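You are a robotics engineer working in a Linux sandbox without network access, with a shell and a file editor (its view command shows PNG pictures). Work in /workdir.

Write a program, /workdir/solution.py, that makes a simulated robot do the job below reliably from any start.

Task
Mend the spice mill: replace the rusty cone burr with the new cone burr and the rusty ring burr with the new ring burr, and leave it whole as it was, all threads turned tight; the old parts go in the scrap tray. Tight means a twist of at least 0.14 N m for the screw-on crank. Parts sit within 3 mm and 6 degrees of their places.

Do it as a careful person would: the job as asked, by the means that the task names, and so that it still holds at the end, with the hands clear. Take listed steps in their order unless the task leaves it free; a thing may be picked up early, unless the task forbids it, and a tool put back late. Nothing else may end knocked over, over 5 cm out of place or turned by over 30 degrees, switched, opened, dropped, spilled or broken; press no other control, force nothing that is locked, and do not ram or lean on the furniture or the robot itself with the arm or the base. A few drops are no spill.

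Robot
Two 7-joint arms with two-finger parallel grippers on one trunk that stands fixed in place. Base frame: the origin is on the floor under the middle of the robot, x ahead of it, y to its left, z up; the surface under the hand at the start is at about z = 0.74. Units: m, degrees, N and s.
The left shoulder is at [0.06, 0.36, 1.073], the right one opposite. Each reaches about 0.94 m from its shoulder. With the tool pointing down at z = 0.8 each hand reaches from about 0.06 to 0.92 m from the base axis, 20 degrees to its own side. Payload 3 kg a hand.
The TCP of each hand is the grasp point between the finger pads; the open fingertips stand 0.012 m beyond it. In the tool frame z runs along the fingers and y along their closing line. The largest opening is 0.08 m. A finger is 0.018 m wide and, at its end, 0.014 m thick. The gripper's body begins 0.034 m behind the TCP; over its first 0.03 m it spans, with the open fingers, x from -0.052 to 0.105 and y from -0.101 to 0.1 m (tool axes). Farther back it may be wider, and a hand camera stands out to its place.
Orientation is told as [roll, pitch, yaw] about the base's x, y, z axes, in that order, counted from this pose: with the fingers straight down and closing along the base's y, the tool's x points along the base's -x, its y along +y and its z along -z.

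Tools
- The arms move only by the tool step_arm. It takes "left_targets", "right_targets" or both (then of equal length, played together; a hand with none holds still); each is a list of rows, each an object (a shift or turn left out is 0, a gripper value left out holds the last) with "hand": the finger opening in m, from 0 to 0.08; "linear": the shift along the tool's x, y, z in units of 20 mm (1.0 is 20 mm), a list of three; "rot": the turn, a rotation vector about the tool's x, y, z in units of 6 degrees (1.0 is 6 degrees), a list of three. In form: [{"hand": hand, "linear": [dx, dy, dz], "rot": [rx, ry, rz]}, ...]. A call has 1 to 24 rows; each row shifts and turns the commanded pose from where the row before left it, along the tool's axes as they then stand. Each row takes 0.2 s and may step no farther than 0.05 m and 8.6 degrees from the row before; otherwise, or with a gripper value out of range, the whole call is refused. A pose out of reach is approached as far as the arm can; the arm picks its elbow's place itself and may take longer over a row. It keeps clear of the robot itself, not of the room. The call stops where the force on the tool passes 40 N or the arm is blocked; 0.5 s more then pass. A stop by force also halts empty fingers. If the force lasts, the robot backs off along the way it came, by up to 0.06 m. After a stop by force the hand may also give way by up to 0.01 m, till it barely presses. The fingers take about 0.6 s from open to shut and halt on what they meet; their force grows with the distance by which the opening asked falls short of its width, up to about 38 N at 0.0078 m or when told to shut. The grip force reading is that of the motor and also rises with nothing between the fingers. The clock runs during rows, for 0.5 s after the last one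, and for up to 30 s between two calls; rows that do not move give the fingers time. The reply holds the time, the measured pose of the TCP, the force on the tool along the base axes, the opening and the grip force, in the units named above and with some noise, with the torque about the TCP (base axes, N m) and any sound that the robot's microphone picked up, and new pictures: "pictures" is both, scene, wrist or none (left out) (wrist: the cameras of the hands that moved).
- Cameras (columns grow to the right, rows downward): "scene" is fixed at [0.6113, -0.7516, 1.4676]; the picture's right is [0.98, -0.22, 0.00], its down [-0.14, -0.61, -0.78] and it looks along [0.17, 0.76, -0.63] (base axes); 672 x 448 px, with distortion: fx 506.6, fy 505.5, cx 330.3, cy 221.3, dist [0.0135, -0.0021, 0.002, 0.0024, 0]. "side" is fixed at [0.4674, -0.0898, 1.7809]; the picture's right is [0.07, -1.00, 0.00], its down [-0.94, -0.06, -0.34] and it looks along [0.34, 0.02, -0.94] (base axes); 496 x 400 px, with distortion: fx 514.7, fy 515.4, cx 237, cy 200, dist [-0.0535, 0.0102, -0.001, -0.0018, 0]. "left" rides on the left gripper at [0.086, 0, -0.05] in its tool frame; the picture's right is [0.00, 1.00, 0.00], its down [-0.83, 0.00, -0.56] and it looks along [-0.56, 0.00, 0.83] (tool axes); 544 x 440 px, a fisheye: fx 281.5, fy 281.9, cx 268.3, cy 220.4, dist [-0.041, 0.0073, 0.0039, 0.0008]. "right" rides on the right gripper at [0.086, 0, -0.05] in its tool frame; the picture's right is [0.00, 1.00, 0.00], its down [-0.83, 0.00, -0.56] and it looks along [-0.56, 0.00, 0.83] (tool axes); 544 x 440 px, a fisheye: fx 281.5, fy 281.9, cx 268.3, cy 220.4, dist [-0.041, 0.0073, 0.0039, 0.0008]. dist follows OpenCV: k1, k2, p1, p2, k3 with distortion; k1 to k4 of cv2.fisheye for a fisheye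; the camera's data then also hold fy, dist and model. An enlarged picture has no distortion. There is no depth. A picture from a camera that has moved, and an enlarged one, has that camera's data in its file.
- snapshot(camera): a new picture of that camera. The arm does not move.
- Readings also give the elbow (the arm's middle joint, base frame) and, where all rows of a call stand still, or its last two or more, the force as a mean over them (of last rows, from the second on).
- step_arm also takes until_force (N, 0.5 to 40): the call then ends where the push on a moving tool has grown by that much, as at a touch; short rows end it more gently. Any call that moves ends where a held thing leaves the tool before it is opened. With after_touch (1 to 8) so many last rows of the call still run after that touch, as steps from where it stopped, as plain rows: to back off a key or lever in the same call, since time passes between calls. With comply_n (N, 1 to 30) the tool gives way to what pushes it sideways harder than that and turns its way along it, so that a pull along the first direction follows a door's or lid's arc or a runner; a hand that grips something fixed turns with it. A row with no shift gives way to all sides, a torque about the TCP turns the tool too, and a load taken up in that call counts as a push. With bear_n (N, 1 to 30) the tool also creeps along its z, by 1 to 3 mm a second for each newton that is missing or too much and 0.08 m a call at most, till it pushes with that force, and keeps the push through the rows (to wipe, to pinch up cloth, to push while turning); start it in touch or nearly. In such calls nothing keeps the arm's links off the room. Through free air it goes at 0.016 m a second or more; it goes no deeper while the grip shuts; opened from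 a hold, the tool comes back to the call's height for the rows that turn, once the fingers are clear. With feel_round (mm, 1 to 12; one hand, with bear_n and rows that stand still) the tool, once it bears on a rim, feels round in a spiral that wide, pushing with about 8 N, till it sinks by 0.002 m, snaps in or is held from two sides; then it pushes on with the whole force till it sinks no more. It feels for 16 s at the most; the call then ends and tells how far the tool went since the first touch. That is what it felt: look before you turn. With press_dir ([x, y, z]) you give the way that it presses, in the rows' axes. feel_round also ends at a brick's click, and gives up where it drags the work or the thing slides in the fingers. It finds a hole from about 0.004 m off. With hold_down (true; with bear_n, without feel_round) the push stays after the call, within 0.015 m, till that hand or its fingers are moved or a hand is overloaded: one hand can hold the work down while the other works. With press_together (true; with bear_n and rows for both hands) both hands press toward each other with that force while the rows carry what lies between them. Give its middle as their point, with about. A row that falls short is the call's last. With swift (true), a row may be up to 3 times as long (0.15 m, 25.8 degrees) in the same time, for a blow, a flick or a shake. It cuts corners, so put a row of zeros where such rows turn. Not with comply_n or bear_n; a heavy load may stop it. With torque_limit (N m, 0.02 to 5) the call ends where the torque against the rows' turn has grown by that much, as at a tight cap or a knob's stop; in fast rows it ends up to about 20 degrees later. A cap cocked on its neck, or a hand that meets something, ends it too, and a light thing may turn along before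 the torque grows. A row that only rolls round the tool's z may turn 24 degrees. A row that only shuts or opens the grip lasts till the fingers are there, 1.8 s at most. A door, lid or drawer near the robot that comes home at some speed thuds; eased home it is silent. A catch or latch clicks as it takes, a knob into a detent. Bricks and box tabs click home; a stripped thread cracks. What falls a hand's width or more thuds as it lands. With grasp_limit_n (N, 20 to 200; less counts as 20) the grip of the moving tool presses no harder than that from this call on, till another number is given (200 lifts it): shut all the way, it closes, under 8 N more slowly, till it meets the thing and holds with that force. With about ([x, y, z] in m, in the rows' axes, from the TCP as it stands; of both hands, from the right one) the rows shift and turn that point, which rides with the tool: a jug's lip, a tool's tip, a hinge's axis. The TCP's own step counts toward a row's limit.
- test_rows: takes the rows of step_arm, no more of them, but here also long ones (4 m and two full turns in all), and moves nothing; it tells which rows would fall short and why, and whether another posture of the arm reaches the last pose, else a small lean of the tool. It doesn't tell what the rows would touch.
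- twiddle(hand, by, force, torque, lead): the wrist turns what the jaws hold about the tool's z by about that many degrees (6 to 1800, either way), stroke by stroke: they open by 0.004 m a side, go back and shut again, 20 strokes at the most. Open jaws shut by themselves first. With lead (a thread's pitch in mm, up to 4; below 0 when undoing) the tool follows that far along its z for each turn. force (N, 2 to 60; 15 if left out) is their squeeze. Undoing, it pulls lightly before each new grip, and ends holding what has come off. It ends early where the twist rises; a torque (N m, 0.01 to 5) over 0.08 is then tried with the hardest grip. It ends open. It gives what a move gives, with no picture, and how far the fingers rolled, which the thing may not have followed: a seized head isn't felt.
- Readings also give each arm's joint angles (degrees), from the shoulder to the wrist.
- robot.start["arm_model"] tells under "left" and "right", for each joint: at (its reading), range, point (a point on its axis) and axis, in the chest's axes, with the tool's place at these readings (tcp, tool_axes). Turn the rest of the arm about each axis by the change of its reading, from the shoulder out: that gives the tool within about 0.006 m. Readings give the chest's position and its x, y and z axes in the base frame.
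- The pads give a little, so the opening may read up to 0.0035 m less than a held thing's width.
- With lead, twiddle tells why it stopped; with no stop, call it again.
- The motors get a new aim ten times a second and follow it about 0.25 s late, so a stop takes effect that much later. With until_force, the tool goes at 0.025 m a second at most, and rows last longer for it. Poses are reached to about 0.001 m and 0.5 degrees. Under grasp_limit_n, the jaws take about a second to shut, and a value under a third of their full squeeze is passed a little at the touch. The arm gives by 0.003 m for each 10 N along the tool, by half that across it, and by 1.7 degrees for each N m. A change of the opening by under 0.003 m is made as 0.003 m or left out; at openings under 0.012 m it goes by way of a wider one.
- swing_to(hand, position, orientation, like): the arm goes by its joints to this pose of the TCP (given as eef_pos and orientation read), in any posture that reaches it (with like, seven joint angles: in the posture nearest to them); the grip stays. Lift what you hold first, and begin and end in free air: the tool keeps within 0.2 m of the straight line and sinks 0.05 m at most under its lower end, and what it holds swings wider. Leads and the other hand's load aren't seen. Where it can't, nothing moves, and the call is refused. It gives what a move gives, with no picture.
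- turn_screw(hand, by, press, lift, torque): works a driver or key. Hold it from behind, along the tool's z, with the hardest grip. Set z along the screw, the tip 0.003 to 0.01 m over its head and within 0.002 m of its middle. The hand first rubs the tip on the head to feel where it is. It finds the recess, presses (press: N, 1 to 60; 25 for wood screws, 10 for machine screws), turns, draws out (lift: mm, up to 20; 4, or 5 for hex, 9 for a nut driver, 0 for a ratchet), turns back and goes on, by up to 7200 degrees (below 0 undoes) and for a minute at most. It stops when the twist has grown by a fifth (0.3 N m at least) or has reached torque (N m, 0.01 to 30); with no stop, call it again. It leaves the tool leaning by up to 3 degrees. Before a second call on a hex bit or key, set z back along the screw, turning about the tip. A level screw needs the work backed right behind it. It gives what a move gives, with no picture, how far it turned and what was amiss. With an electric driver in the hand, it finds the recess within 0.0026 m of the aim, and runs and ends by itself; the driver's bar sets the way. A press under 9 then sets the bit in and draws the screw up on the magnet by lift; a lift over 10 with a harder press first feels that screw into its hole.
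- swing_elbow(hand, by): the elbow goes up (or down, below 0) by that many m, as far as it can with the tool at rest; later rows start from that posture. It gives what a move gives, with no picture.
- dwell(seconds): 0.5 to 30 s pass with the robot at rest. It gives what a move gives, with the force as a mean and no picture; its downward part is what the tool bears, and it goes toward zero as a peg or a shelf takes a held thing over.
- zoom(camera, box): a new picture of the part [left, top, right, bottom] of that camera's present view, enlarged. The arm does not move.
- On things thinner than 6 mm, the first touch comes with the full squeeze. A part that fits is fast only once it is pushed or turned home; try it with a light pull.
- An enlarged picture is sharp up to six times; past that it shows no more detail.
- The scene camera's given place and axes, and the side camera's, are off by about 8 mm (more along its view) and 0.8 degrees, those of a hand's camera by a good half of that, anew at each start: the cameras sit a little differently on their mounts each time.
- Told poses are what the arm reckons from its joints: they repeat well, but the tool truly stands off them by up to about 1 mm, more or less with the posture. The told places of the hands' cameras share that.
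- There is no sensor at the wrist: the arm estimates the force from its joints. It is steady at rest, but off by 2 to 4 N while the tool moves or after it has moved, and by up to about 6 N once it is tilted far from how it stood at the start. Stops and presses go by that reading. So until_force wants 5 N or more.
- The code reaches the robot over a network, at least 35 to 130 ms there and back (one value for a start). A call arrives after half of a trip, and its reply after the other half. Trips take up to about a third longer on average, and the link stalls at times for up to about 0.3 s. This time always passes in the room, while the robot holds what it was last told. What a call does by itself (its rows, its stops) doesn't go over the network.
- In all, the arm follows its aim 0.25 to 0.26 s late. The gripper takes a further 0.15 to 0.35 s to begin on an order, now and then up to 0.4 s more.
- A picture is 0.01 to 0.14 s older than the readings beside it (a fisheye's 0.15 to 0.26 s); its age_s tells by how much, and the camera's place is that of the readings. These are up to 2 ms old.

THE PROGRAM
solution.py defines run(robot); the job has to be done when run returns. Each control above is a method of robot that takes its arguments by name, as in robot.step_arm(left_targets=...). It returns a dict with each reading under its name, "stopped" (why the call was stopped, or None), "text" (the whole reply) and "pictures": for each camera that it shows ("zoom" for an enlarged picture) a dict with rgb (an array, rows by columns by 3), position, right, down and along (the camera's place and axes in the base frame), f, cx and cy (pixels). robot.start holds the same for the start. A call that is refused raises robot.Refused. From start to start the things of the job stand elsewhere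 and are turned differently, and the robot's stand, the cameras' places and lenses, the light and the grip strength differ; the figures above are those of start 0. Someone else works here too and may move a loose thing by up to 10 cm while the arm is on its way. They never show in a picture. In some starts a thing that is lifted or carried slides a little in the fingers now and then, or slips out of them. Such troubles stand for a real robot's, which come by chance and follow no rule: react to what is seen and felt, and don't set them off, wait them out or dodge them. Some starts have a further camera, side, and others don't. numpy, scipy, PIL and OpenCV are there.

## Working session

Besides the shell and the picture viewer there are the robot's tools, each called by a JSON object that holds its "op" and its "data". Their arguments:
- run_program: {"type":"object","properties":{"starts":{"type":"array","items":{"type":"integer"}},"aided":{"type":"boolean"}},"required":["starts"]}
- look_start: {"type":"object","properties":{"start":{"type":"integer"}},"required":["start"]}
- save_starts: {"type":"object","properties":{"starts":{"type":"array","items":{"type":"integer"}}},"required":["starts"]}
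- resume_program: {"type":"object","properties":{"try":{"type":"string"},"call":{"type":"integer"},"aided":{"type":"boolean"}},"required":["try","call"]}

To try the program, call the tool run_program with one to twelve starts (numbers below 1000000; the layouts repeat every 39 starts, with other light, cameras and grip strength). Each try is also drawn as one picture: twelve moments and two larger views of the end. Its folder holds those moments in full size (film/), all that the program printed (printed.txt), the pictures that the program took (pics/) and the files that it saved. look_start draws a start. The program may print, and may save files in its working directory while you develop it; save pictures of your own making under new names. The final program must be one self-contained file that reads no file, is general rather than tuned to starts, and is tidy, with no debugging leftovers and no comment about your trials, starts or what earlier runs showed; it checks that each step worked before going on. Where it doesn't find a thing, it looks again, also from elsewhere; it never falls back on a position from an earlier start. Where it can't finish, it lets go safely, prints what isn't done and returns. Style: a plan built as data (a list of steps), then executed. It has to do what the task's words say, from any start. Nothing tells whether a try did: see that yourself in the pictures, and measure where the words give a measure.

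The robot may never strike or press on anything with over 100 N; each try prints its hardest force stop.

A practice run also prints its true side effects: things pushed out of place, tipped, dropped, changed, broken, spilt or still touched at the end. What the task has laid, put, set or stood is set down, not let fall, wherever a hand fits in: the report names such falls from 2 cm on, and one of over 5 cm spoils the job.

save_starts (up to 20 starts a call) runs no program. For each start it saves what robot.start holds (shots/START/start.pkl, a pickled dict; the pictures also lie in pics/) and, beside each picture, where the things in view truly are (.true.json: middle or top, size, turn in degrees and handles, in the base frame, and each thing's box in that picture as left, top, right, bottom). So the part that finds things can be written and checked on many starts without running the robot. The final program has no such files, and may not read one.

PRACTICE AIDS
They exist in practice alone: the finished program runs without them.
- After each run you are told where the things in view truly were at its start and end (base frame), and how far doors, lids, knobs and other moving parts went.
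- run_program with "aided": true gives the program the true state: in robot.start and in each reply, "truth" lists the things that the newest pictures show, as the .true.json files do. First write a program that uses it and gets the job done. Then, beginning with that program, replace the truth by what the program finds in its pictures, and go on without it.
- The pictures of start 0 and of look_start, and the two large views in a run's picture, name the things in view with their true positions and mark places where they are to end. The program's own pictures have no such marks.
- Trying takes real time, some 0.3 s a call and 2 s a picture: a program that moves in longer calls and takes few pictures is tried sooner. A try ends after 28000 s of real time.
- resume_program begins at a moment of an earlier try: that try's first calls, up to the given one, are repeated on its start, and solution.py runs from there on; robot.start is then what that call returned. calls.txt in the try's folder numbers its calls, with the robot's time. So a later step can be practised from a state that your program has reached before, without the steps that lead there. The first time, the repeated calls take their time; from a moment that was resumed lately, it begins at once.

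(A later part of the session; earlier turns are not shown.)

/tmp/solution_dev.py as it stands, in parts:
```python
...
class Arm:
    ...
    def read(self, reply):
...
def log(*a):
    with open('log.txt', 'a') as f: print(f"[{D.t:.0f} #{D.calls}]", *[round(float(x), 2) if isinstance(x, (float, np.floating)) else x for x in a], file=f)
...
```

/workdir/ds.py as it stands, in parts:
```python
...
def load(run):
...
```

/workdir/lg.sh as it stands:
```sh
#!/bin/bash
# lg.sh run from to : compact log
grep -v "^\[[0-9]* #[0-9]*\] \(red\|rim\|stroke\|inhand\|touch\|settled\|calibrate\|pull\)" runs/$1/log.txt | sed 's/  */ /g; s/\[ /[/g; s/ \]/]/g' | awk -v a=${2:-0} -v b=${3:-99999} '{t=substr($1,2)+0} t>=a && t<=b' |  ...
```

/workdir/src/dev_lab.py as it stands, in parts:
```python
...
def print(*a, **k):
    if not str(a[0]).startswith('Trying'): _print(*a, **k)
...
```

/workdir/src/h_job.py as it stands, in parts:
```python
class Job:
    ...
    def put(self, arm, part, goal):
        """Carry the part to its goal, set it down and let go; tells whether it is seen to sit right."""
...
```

View /workdir/runs/042_start78/film.png

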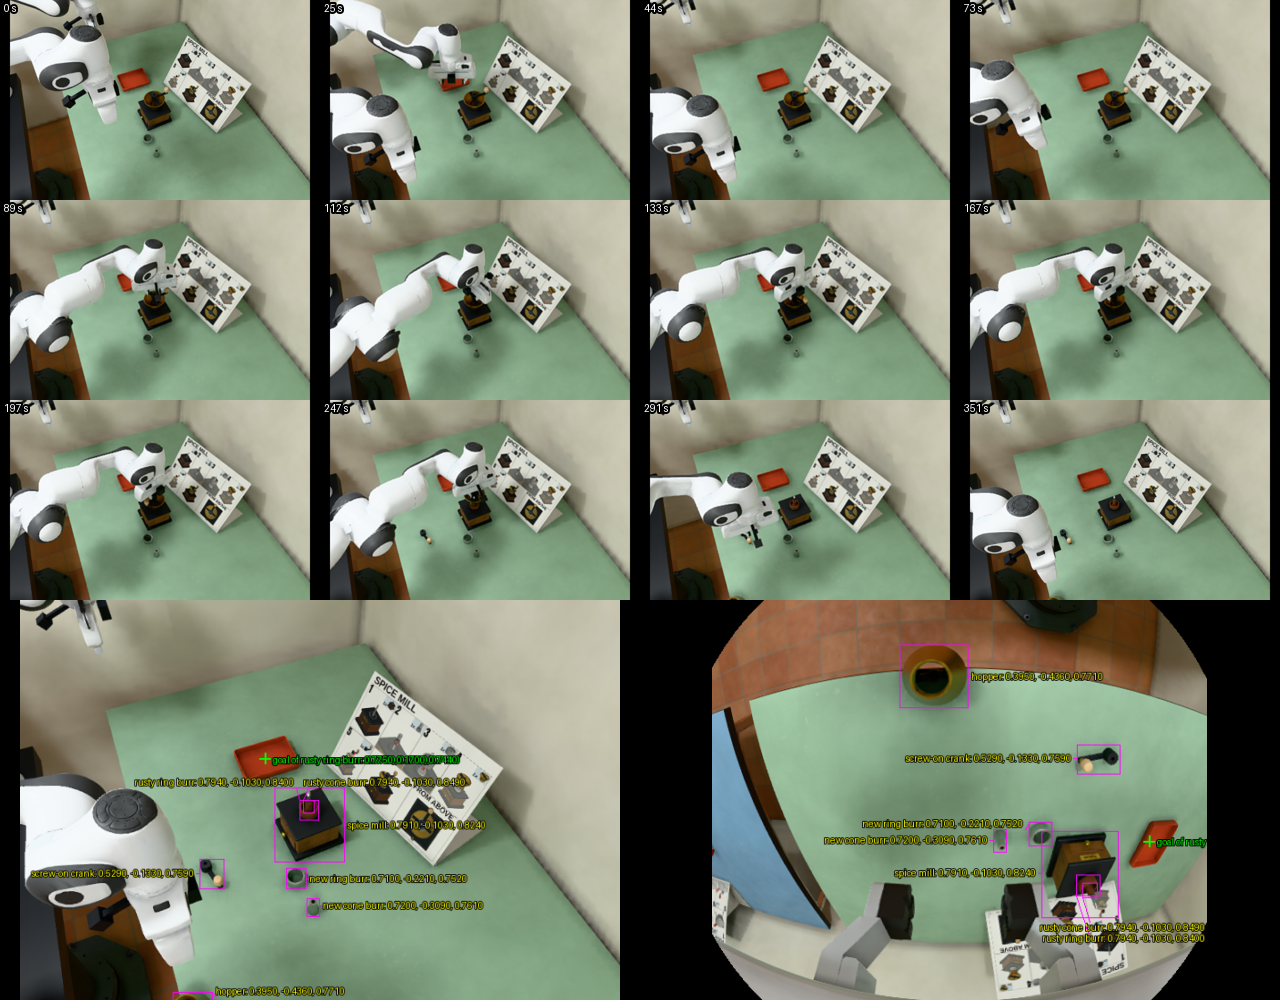

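```bash
cd /workdir; ./lg.sh 042_start90 330 720 200 | cut -c1-190 | head -120
```

```text
[333 #208] sight rusty ring 0.75 [-0.48 -0.485 0. 0. 0. 0.]
[335 #209] transfer rusty cone left [0.591 0.015 0.865 10. 45.] 0 1.0 tray
[341 #212] sight mill 0.72 [-0.305 -0.177 0. -0.082 0. 0.]
[346 #215] sight rusty cone 0.69 [0.554 0.266 0. 0. 0. 0.]
[369 #228] put rusty cone tray [0.685 0.252 0.781 -140. 45.]
[376 #231] sight tray 0.62 [-1.156 0.14 0. 0.28 0. 0.]
[391 #242] sight rusty cone 0.84 [-0.166 0.339 0. 0. 0. 0.]
[400 #246] transfer new cone right [0.561 -0.196 0.777 0. 45.] 0 1.0 mill
[404 #249] sight new cone 0.85 [0.35 0.259 0. 0. 0. 0.]
[409 #253] sight new cone 0.85 [0.266 0.276 0. 0. 0. 0.]
[418 #259] STOP step_arm stopped in row 3 (right hand): the held thing left the tool; the commanded pose is now the
[418 #259] TROUBLE the right arm was stopped: stopped in row 3 (right hand): the held thing left the tool; the commanded pose is now the measured one
[425 #265] find new cone table [0.558 -0.2 0.74] 0.71 [0.56 -0.196 0.74 0. 0. 0.]
[425 #265] transfer new cone right [0.56 -0.196 0.777 0. 45.] 0 1.0 mill
[432 #268] sight new cone 0.86 [0. -0.454 0. 0. 0. 0.]
[436 #272] sight new cone 0.85 [0.37 0.235 0. 0. 0. 0.]
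[450 #281] STOP step_arm stopped in row 8 (right hand): the held thing left the tool; the commanded pose is now the
[450 #281] HEARD heard: thud
[450 #281] TROUBLE the right arm was stopped: stopped in row 8 (right hand): the held thing left the tool; the commanded pose is now the measured one
[456 #287] find new cone table [0.558 -0.2 0.74] 0.75 [0.56 -0.197 0.74 0. 0. 0.]
[456 #287] transfer new cone right [0.56 -0.197 0.777 0. 45.] 0 1.0 mill
[463 #290] sight new cone 0.85 [0.093 -0.454 0. 0. 0. 0.]
[468 #294] sight new cone 0.84 [0. 0.35 0. 0. 0. 0.]
[480 #302] STOP step_arm stopped in row 6 (right hand): the held thing left the tool; the commanded pose is now the
[480 #302] TROUBLE the right arm was stopped: stopped in row 6 (right hand): the held thing left the tool; the commanded pose is now the measured one
[487 #310] find new cone table [0.502 -0.108 0.74] 0.58 [0.494 -0.095 0.754 133.159 -98.5 0.]
[487 #311] transfer new cone right [0.517 -0.12 0.754 -46.841 48.] -1 0.9 table
[497 #314] sight new cone 0.59 [-0.564 -0.508 0. 1.086 0. 0.]
[502 #318] sight new cone 0.4 [9.22 7.051 0. -12.579 0. 0.]
[513 #324] put new cone table [0.485 0.21 0.777 160. -28.]
[545 #338] find new cone table [0.502 0.204 0.74] 0.7 [0.502 0.207 0.74 340.1 0. 0.]
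[552 #341] transfer new cone left [0.502 0.207 0.777 20.1 45.] 0 1.0 mill
[557 #344] sight new cone 0.82 [-0.85 -0.965 0. 0. 0. 0.]
[560 #347] sight new cone 0.86 [0.485 0.266 0. 0. 0. 0.]
[569 #352] put new cone mill [0.591 0.015 0.865 20. 45.]
[573 #354] sight mill 0.48 [0.333 0.212 0. 0.133 0. 0.]
[589 #364] sight new cone 0.72 [0.35 -0.235 0. 0. 0. 0.]
[598 #368] transfer new ring right [0.705 -0.12 0.762 -50. 45.] 0 1.0 mill
[603 #371] sight new ring 0.9 [0.35 0.235 0. 0. 0. 0.]
[607 #374] sight new ring 0.88 [0.37 0.37 0. 0. 0. 0.]
[620 #382] put new ring mill [0.591 0.015 0.85 -50. 45.]
[622 #383] STOP step_arm stopped in row 4 (right hand): the held thing left the tool; the commanded pose is now the
[622 #383] HEARD heard: thud
[622 #383] TROUBLE the right arm was stopped: stopped in row 4 (right hand): the held thing left the tool; the commanded pose is now the measured one
[630 #392] find new ring table [0.591 0.015 0.828] 0.44 [0.591 0.007 0.852 0. -180. 0.]
[630 #392] find new ring table [0.591 0.015 0.828] 0.39 [0.62 0.029 0.851 -181.22 -90. 0.]
[630 #393] transfer new ring right [0.591 0.007 0.85 0. -27.] 1 1 table
[640 #396] sight new ring 0.34 [-9.285 8.485 0. 0. 0. 0.]
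[640 #396] TROUBLE the new ring has been moved
[644 #399] transfer new ring right [0.582 0.015 0.85 20. -27.] 1 1 table
[649 #402] sight new ring 0.31 [-0.195 -2.236 0. 0. 0. 0.]
[650 #404] sight new ring 0.16 [28.013 -12.275 0. 0. 0. 0.]
[650 #404] TROUBLE the new ring is not where it was
[657 #410] find new ring mill [0.591 0.015 0.828] 0.4 [0.586 0.013 0.828 0. 0. 0.]
[657 #411] find new ring table [0.591 0.015 0.828] 0.41 [0.585 0.013 0.852 0. -180. 0.]
[657 #411] find new ring table [0.591 0.015 0.828] 0.45 [0.611 -0.022 0.851 85.848 -90. 0.]
[657 #412] find new ring table [0.522 -0.044 0.74] 0.5 [0.557 -0.021 0.763 87.227 -90. 0.]
[657 #414] transfer new ring right [0.609 -0.042 0.851 85.848 -22.] 1 1 table
[668 #417] sight new ring 0.33 [28.191 -11.823 0. -88.103 0. 0.]
[668 #417] TROUBLE the new ring has been moved
[672 #420] transfer new ring right [0.627 -0.033 0.851 87.745 0.] 0 0.15 table
[677 #423] sight new ring 0.4 [7.136 2.647 0. -0.315 0. 0.]
[679 #425] sight new ring 0.39 [-1.615 26.932 0. 3.678 0. 0.]
[679 #425] TROUBLE the new ring has been moved
[684 #428] transfer new ring right [0.633 -0.004 0.851 1.108 25.] 0 0.15 table
[691 #431] sight new ring 0.36 [-24. -11.564 0. 83.943 0. 0.]
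[691 #431] TROUBLE the new ring has been moved
[695 #434] transfer new ring right [0.619 -0.036 0.851 -94.949 48.] -1 0.9 table
[702 #437] sight new ring 0.47 [26.292 -7.22 0. -87.98 0. 0.]
[702 #437] TROUBLE the new ring has been moved
[707 #440] transfer new ring right [0.635 -0.022 0.851 -2.929 0.] 0 0.15 table
[714 #443] sight new ring 0.35 [-19.92 -18.72 0. -86.611 0. 0.]
[714 #443] TROUBLE the new ring has been moved
[718 #446] transfer new ring right [0.627 -0.03 0.851 -89.54 25.] 0 0.15 table
```

View /workdir/runs/042_start90/film.png

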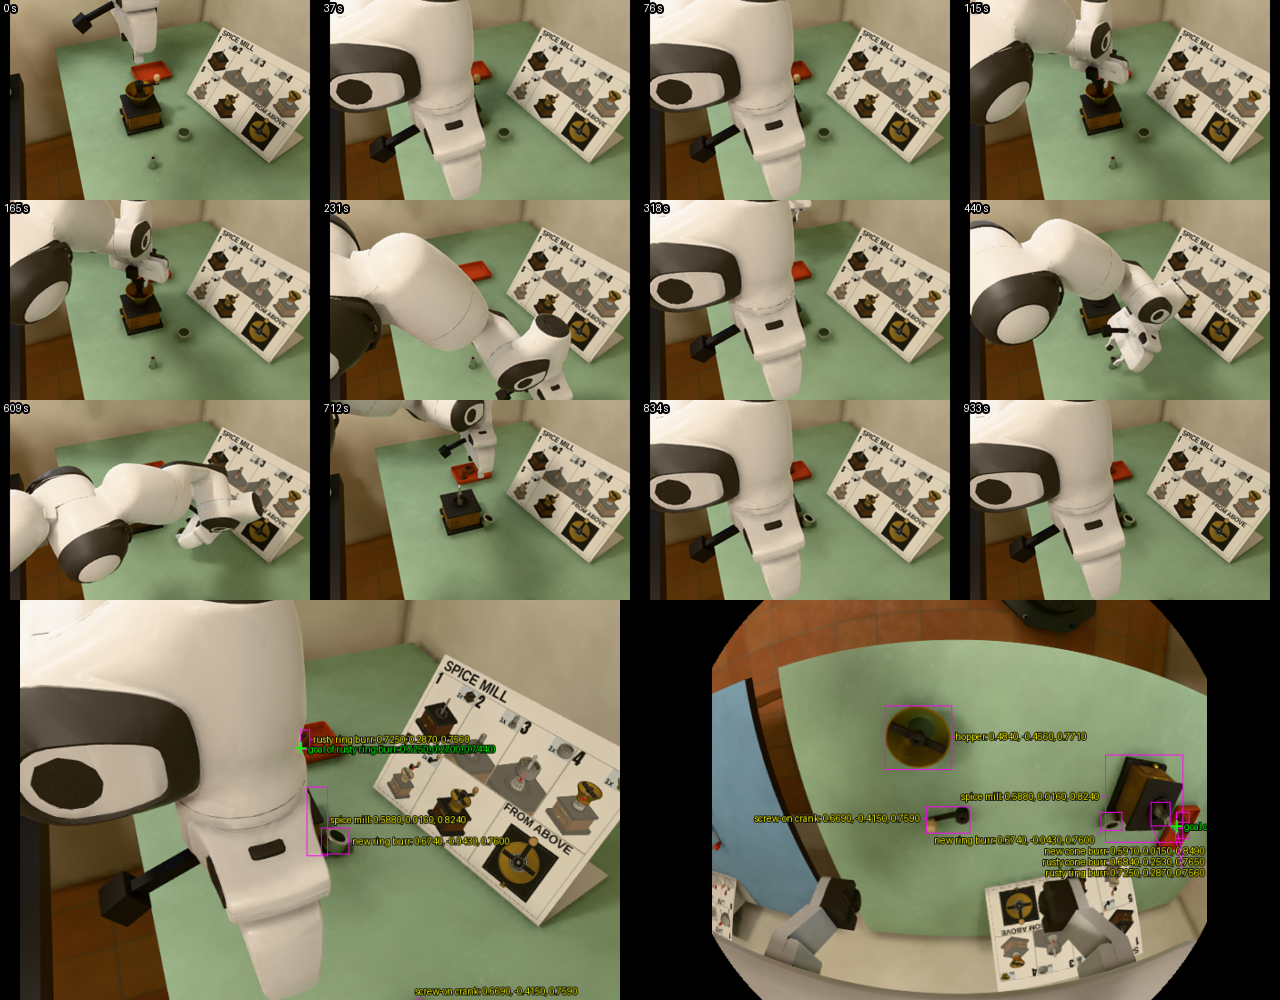

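```bash
cd /workdir; ls runs | awk -F_ '{print $1}' | uniq -c | tail -12 | tr '\n' ' '; echo; cat > drops.py <<'E'
import glob,re,sys
for d in sorted(glob.glob('runs/04[0-9]_*')+glob.glob('runs/03[4-8]_*')):
    try: L=open(d+'/log.txt').read().split('\n')
    except: continue
    last=None;put=None
    for i,l in enumerate(L):
        l=re.sub(r' +',' ',l).replace('[ ','[')
        if ' transfer ' in l: last=l; put=None
        if '] put ' in l: put=l
        if 'STOP' in l and 'left the tool' in l:
            nxt=[re.sub(r' +',' ',x).replace('[ ','[') for x in L[i+1:]]
            f=None
            for x in nxt:
                if '] find ' in x: f=x
                if ' transfer ' in x: f2=x; break
            else: f2='NONE'
            t=lambda s:int(s[1:].split()[0])
            print(d[5:], last.split('transfer')[1][:48], '| PUT' + put.split('put')[1][:40] if put else '| rise', l.split('stopped in')[1][:7], '=>', f2.split('transfer')[-1][:70])
E
python3 drops.py
```

```text
      8 030       1 031       1 032       1 033       1 034       1 035       1 037       1 038       4 039      12 040      10 041      12 042 
041_start78  rusty ring right [0.52 -0.35 0.762 -50.1 45. ]  | rise  row 8  =>  rusty ring right [0.559 -0.341 0.762 -120.1 45. ] 0 0.25 table
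041_start91  new ring left [0.719 -0.006 0.762 60. 45. ] 0 1 | rise  row 7  =>  new ring left [0.723 -0.013 0.762 70. 45. ] 0 1 mill
041_start96  hopper right [0.468 0.031 0.889 93.447 0. ] 0 1 | PUT hopper table [0.52 -0.42 0.795 0. 0. ]  row 3  =>  hopper left [0.345 -0.254 0.797 -86.077 -27. ] 1 1 table
041_start96  hopper left [0.491 -0.145 0.795 4.497 0. ] 0 1  | PUT hopper table [0.52 0.42 0.795 -0. 0. ]  row 4  => NONE
042_start78  hopper right [0.794 -0.105 0.889 92.493 0. ] 0  | PUT hopper table [0.52 -0.35 0.795 0. 0. ]  row 7  => NONE
042_start84  hopper right [0.485 0.035 0.795 0.138 0. ] 0 1. | rise  row 5  =>  hopper right [0.507 -0.07 0.787 -76.86 62. ] -1 1 table
042_start86  new ring right [0.585 -0.221 0.762 -50. 45. ] 0 | rise  row 4  =>  new ring right [0.595 -0.213 0.762 -60. 45. ] 0 1.0 mill
042_start89  new ring right [0.479 -0.267 0.762 100. 45. ] 0 | rise  row 5  =>  new ring right [0.482 -0.274 0.762 100. 45. ] 0 1.0 mill
042_start89  new ring right [0.482 -0.274 0.762 100. 45. ] 0 | rise  row 4  =>  new ring right [0.486 -0.274 0.762 110. 45. ] 0 1.0 mill
042_start89  new ring right [0.486 -0.274 0.762 110. 45. ] 0 | PUT new ring mill [0.534 0.024 0.85 110. 45  row 7  =>  new ring right [0.502 -0.175 0.762 -130. 45. ] 0 1.0 mill
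042_start90  new cone right [0.561 -0.196 0.777 0. 45. ] 0 1 | rise  row 3  =>  new cone right [0.56 -0.196 0.777 0. 45. ] 0 1.0 mill
042_start90  new cone right [0.56 -0.196 0.777 0. 45. ] 0 1. | rise  row 8  =>  new cone right [0.56 -0.197 0.777 0. 45. ] 0 1.0 mill
042_start90  new cone right [0.56 -0.197 0.777 0. 45. ] 0 1. | rise  row 6  =>  new cone right [0.517 -0.12 0.754 -46.841 48. ] -1 0.9 table
042_start90  new ring right [0.705 -0.12 0.762 -50. 45. ] 0  | PUT new ring mill [0.591 0.015 0.85 -50. 45  row 4  =>  new ring right [0.591 0.007 0.85 0. -27. ] 1 1 table
042_start93  new cone right [0.67 -0.219 0.777 -80. 45. ] 0  | rise  row 5  =>  new cone right [0.589 -0.234 0.754 102.062 -22. ] 0 0.15 table
042_start93  crank right [0.66 -0.455 0.758 30.432 0. ] 0 1. | rise  row 4  =>  crank right [0.672 -0.436 0.754 181.244 -22. ] 1 1 table
042_start96  hopper right [0.468 0.031 0.889 93.566 0. ] 0 1 | PUT hopper table [0.52 -0.42 0.795 0. 0. ]  row 9  =>  hopper right [0.522 -0.42 0.795 -5.223 0. ] 0 1.0 table
042_start96  hopper right [0.522 -0.42 0.795 -5.223 0. ] 0 1 | rise  row 6  =>  hopper right [0.524 -0.468 0.795 37.045 0. ] 0 1.0 table
```

```bash
cd /workdir; cat src/dev_lab.py; cat t_96.py; cat stub.py; ls runs/042_start90/pics | sed -n '1,2000p' | awk -F_ '$1>=420 && $1<=470' | grep png | tr '\n' ' '
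```

```text
import pickle
LAB = ['new cone', 'new ring', 'crank', 'hopper'] * 2
PLAN[7:-1] = [("lab", name) for name in LAB]
def lab(self, name):
    D.want = name; log('=====', name)
    try: self.move(name, 'table'); log('LAB ok', name); print('ok', end=' ')
    except Hopeless as t:
        log('LAB failed', name, t); print('FAILED', name, t); th = self.things[name]; th.seen = True; th.where = 'gone'; D.gone.add(name)
def lab2(self, name):
    if name not in D.gone: lab(self, name)
Job.lab = lab2; D.want = None; D.gone = set(); D.shots = []
_print = print
def print(*a, **k):
    if not str(a[0]).startswith('Trying'): _print(*a, **k)
_through = Arm.through
def through(self, *ends):
    if not hasattr(D, 'rng'): D.rng = np.random.default_rng(int(abs(self.first_view.rgb.astype(int).sum())) % 100000 + SEED)
    far = np.linalg.norm((ends[-1] - self.pose)[:3]) > 0.08
    if self.load and far and D.want == self.load.name and self.pose[2] > TRAVEL - 0.01 and self.load.rest.lean == 0:
        _through(self, *ends)
        p = self.pose.copy(); p[2] = TABLE + D.rng.uniform(0.09, 0.22)
        if self.load.tilt: p[4] = D.rng.uniform(-28, 10) if D.rng.random() < 0.7 else 45
        else: p[4] = D.rng.uniform(35, 60)
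        _through(self, p)
        self.play([{'hand': self.width + 0.008}, {}, {}]); self.grip(0); D.want = None
        log('DROP', self.load.name, self.pose)
        raise Trouble('dropped')
    return _through(self, *ends)
Arm.through = through
_fit = Eyes.fit
def fit(self, view, thing, rest, place, reach):
    pose, share = _fit(self, view, thing, rest, place, reach)
    t = D.fresh.get(NAMES[thing.name])
    if len(thing.rests) > 1 and thing.place is not None and getattr(D, 'lastview', None) is not view and (reach > 0.02 or thing.fallen()):
        D.lastview = view
        with open('shots.pkl', 'ab') as f:
            pickle.dump(dict(name=thing.name, png=cv2.imencode('.jpg', view.rgb, [1, 97])[1], mount=view.arm.mount, place=place - rest.rise * UP, reach=reach, truth=t, calls=D.calls,
                pic=dict(position=view.told_place, right=view.told_axes[:, 0], down=view.told_axes[:, 1], along=view.told_axes[:, 2], f=view.focal[0], cx=view.centre[0], cy=view.centre[1])), f)
    return pose, share
Eyes.fit = fit
SEED = 0
from stub import *
from PIL import Image
def view(arm,f):
    j=json.load(open(f+'.json')); j['rgb']=np.array(Image.open(f+'.png').convert('RGB')); return View(arm,j)
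def load(s,R):
    job=make(s); job.table.__init__()
    job.table.add(view(job.arms[0],R+'/pics/003_right')); job.table.add(view(job.arms[1],R+'/pics/004_left')); return job
def show(P,arm,gr,th,n=3):
    w,s=P.rate(arm,gr,th,from_home=True); k=np.argsort(-s)[:n]; return [(w[i].round(2).tolist(),round(float(s[i]),2)) for i in k]
if __name__=='__main__':
    job=load(0,'runs/041_start78'); T=job.things; P=job.planner
    T['crank'].place=np.array([0.59,-0.49,TABLE]);T['crank'].where='table';T['hopper'].place=np.array([0.52,-0.035,TABLE]);T['hopper'].where='table'
    th=T['rusty ring']
    for arm in job.arms:
        print(arm.hand,'pick',show(P,arm,th.grasps(th.rest.grips[0]),th))
        print(arm.hand,'tray',show(P,arm,P.places(arm,th,'tray',45,ANY_TURN)[0],th))
    job=load(18,'runs/041_start96'); T=job.things; P=job.planner
    T['crank'].place=np.array([0.688,0.1,TABLE]);T['crank'].where='table'; th=T['hopper']; th.where='table'
    for rest in th.rests[0],th.rests[2]:
        th.rest=rest; th.place=np.array([0.235,0.429,TABLE+rest.rise]); th.yaw=89
        for arm in job.arms:
            for g in rest.grips: print(rest.lean,arm.hand,g.tilts,show(P,arm,th.grasps(g),th))
    print(job.arms[1].model['range'], job.arms[1].home_joints)
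import json,glob,sys,time,pickle
import vt
for f in 'a_head.py b_arm.py c_view.py d_shapes.py d_things.py e_room.py f_eyes.py g_plan.py h_job.py'.split(): exec(open('/workdir/src/'+f).read())
np.set_printoptions(precision=3, suppress=True, linewidth=200)
def log(*a): pass
class Rb:
    def test_rows(s,**k): return {}
def home(a): a.joints=a.home_joints.copy(); a.pose=a.home.copy()
Arm.go_home=home
def make(s):
    rb=Rb(); rb.start=pickle.load(open(f'/workdir/shots/{s}/start.pkl','rb'))
    T={}
    for f in glob.glob(f'/workdir/shots/{s}/pics/*.true.json'): T.update({t['name']:t for t in json.load(open(f))['things']})
    job=Job(rb)
    for a in job.arms: job.table.add(a.first_view); home(a)
    for n,t in job.things.items():
        p=vt.tpose(T,n)
        if p is None: p=np.array([*job.mill.place[:2],t.seat,0])
        t.place,t.yaw=p[:3],p[3]; t.built=t.yaw-job.mill.yaw; t.seen=True
    return job
423_zoom.png 426_zoom.png 434_zoom.png 435_zoom.png 437_zoom.png 445_zoom.png 453_zoom.png 456_zoom.png 
```

```bash
cd /workdir; cat mont.py; grep -n "snapshot\|zoom" runs/042_start90/calls.txt | awk '$1+0>380 && $1+0<425' | cut -c1-120 | head -30; ls runs/042_start90/pics | grep png | awk -F_ '$1>=465 && $1<=530' | tr '\n' ' '
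```

```text
import sys, cv2, numpy as np
def mont(files, out, cols=3, w=None, labels=True):
    ims=[cv2.imread(f) if isinstance(f,str) else f for f in files]
    W=w or max(i.shape[1] for i in ims)
    ims=[cv2.resize(i,(W,int(i.shape[0]*W/i.shape[1])),interpolation=cv2.INTER_AREA if W<i.shape[1] else cv2.INTER_CUBIC) for i in ims]
    H=max(i.shape[0] for i in ims)
    rows=(len(ims)+cols-1)//cols
    M=np.zeros((rows*H,cols*W,3),np.uint8)
    for k,i in enumerate(ims):
        if labels and isinstance(files[k],str):
            cv2.putText(i,'/'.join(files[k].split('/')[-3:]).replace('/pics','').replace('.png',''),(3,14),0,0.45,(0,255,255),1)
        M[k//cols*H:k//cols*H+i.shape[0],k%cols*W:(k%cols+1)*W]=i
    cv2.imwrite(out,M)
if __name__=='__main__':
    mont(sys.argv[4:],sys.argv[1],int(sys.argv[2]),int(sys.argv[3]) or None)
388:388 572.8 s zoom
389:389 574.4 s zoom
391:391 576.1 s zoom
398:398 589.5 s zoom
406:406 603.2 s zoom
409:409 606.9 s zoom
473_right.png 474_zoom.png 475_zoom.png 476_zoom.png 477_zoom.png 478_zoom.png 482_zoom.png 490_zoom.png 492_zoom.png 498_right.png 499_zoom.png 500_zoom.png 501_zoom.png 502_zoom.png 503_zoom.png 507_zoom.png 515_zoom.png 517_zoom.png 524_zoom.png 
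```

```bash
cd /workdir; R=runs/042_start90/pics; python3 mont.py m1.png 4 340 $R/473_right.png $R/474_zoom.png $R/475_zoom.png $R/476_zoom.png $R/482_zoom.png $R/498_right.png $R/499_zoom.png $R/500_zoom.png $R/501_zoom.png $R/507_zoom.png $R/515_zoom.png $R/517_zoom.png
```

```text
(no output)
```

View /workdir/m1.png

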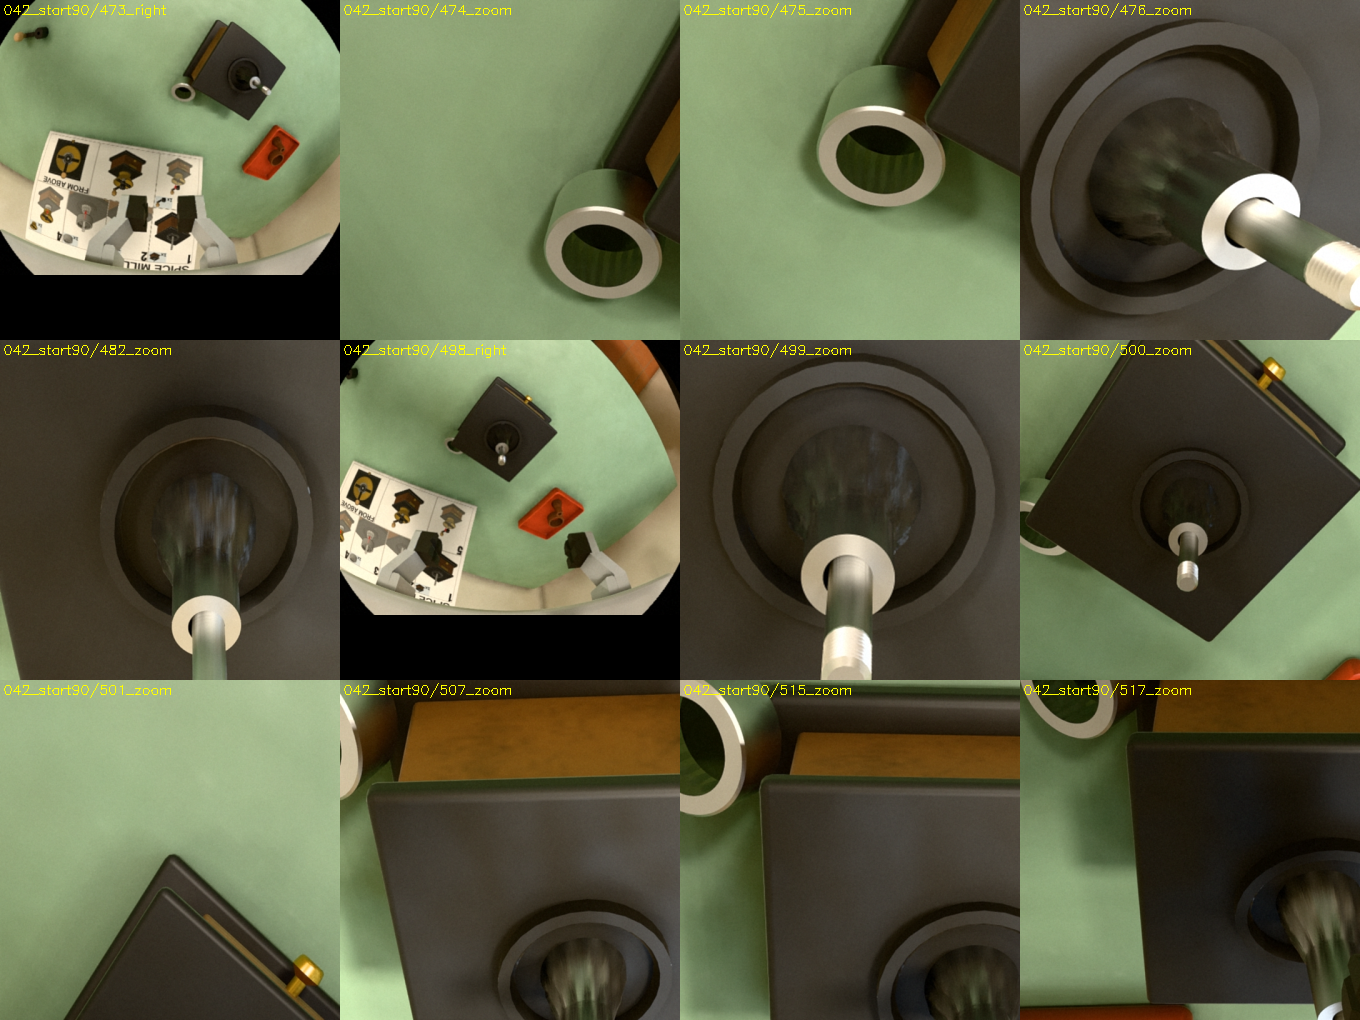

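```bash
cd /workdir; R=runs/042_start78/pics; ls $R | grep png | awk -F_ '$1>=170' | tr '\n' ' '; python3 mont.py m1.png 6 226 $(ls $R/*.png | awk -F/ '{split($4,a,"_"); if (a[1]>=180 && a[1]<=243) print}' | head -42)
```

```text
172_zoom.png 176_zoom.png 183_zoom.png 189_zoom.png 191_zoom.png 202_zoom.png 210_right.png 211_zoom.png 212_zoom.png 213_zoom.png 214_zoom.png 218_right.png 219_zoom.png 220_zoom.png 223_right.png 224_zoom.png 225_zoom.png 226_zoom.png 227_zoom.png 231_right.png 232_zoom.png 233_zoom.png 234_zoom.png 235_zoom.png 236_zoom.png 238_zoom.png 241_right.png 242_zoom.png 243_zoom.png 250_left.png 253_left.png 254_zoom.png 257_left.png 258_zoom.png 259_zoom.png 260_zoom.png 
```

View /workdir/m1.png

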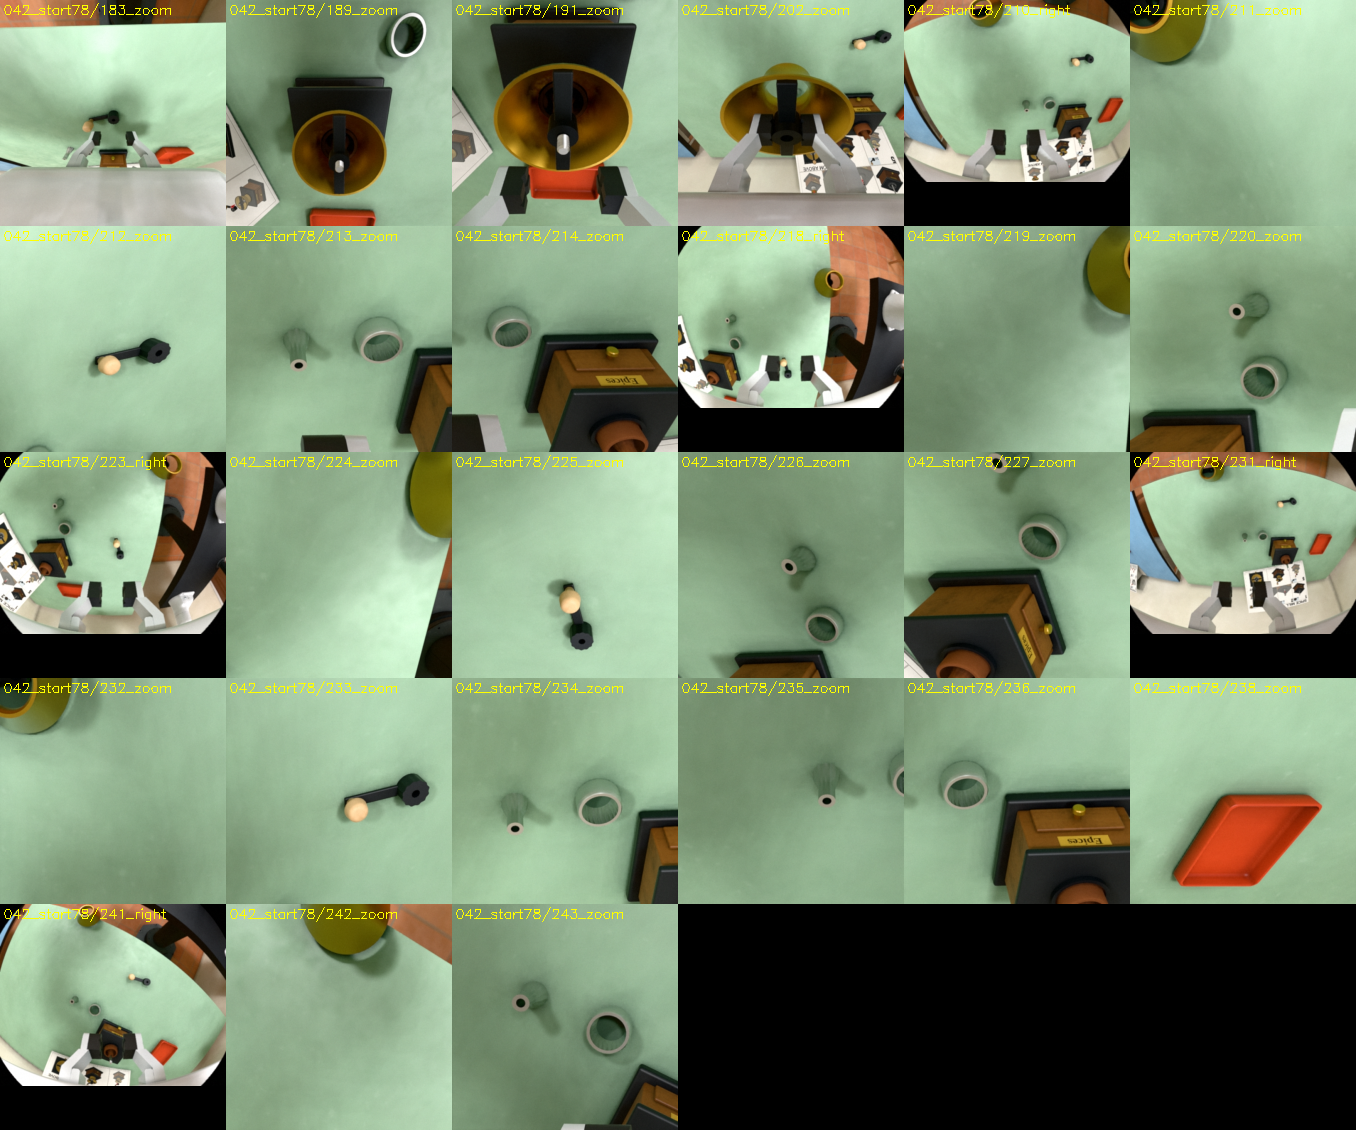

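```bash
cd /workdir; cat ed.py; ls -la runs/039*/shots.pkl; cat t_shots.py; grep -n "pose()\|\.point(\|fallen()\|rotation(\*pose\|np.eye(6)" src/[a-h]_*.py | cut -c1-150; tail -25 runs/042_start90/calls.txt | head -3; python3 - <<'E'
import json;print(json.load(open('/workdir/runs/042_start90/pics/475_zoom.json')))
E
grep calibrate runs/042_start90/log.txt
```

```text
def sub(f,*pairs):
    f='/workdir/src/'+f; s=open(f).read()
    for a,b in pairs:
        assert s.count(a)>=1,(f,a); s=s.replace(a,b)
    open(f,'w').write(s)
-rw-r--r-- 1 agent agent  5332246 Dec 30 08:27 runs/039_start13/shots.pkl
-rw-r--r-- 1 agent agent 14561377 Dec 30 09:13 runs/039_start16/shots.pkl
-rw-r--r-- 1 agent agent  8213742 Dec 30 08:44 runs/039_start18/shots.pkl
-rw-r--r-- 1 agent agent 13419022 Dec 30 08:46 runs/039_start4/shots.pkl
from vt import *
for f in 'd_things.py'.split(): exec(open('/workdir/src/'+f).read())
def shots(pat='runs/*/shots.pkl'):
    for fn in sorted(glob.glob(pat)):
        with open(fn,'rb') as f:
            while True:
                try: s=pickle.load(f)
                except Exception: break
                for q in (s if isinstance(s,list) else [s]): q['run']=fn.split('/')[1]; yield q
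def view(s):
    p=dict(s['pic']); p['rgb']=cv2.imdecode(s['png'],1); return View(FA(s['mount']),p)
def near(s):
    t=s['truth']; return t is not None and np.abs(np.array(t['centre'][:2])-s['place'][:2]).max()<s['reach']+0.02
if __name__=='__main__':
    import collections
    c=collections.Counter((s['name'],near(s),s['truth'] and int(round(s['truth']['tilt']/20)*20)) for s in shots())
    for k in sorted(c,key=str): print(k,c[k])
    ims=[]
    for s in shots():
        if near(s) and s['truth']['tilt']>30:
            im=cv2.imdecode(s['png'],1)[:,:,::-1].copy(); cv2.putText(im,f"{s['name']} {s['truth']['tilt']} #{s['calls']}",(3,25),0,0.9,(0,255,255),2); ims.append(im)
    print(len(ims)); mont(ims[:40],'m1.png',8,200)
src/c_view.py:95:    def fit(self, outline, pose, spans, step, moves=np.eye(6), doubt=0.0):
src/d_things.py:29:        return abs(arm.width - self.width) < 0.003 or (self.fallen() and 0.008 < arm.width < 0.062)
src/d_things.py:40:        point = self.point(grip.height)
src/d_things.py:61:        if self.name == "crank" and not self.fallen():
src/f_eyes.py:31:        axes = rotation(*pose[3:5])
src/f_eyes.py:52:        view = arm.look(thing.point(0.6 * thing.height), size + 0.015)
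src/f_eyes.py:53:        reach = 0.028 if thing.fallen() else 0.015 if thing.loose else 0.1
src/f_eyes.py:55:        log("sight", thing.name, share, (pose - thing.pose()) * [1e3, 1e3, 1e3, 1, 1, 1], *truth(thing, pose))
src/f_eyes.py:100:        moves = np.eye(6)
src/f_eyes.py:115:        view = arm.look(hopper.point(0.0545), 0.075)
src/f_eyes.py:116:        pose, share = view.fit(RIM, hopper.pose(), [0.027, 0.027, 0.021, 0, 0, 0], 0.003)
src/f_eyes.py:118:        log("rim", share, (pose - hopper.pose())[:3] * 1e3)
src/g_plan.py:12:        balls = hand_balls(0.08 if part is None else 0.066 if part.fallen() else part.opening)
src/g_plan.py:113:        if part.fallen():
src/g_plan.py:120:        direct = [] if part.fallen() else grips[:1] if part.goal == "mill" else grips
src/h_job.py:54:                pose = self.planner.viewpoint(arm, hopper.point(0.0545), *view)
src/h_job.py:89:                if part.where in ("table", "tray") and (part.fallen() if blocked else not isinstance(trouble, Moved)):
src/h_job.py:129:        back = -tool_axes(grasp)[:, 2] if part.fallen() else UP
src/h_job.py:140:        elif not part.fallen() or np.linalg.norm((arm.pose - grasp)[:3]) > 0.016:
src/h_job.py:171:        if part.fallen():
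src/h_job.py:192:        part.seen = not part.fallen()
src/h_job.py:225:        pose = np.array([*crank.point(crank.hold), arm.pose[3] + angle, 0])
594 893.1 s test_rows
595 896.4 s step_arm
596 896.5 s snapshot
{'position': [0.594, -0.115, 1.0843], 'right': [-0.4173, 0.9088, -0.0052], 'down': [0.7512, 0.3482, 0.5607], 'along': [0.5113, 0.2301, -0.828], 'f': 1447.7, 'cx': 188.0, 'cy': 633.1, 'age_s': 0.162}
[31 #23] calibrate left 6 [-0.551  2.7    9.985] 0.37
[61 #41] calibrate right 6 [ 3.928 -1.473 -0.474] 0.46
```

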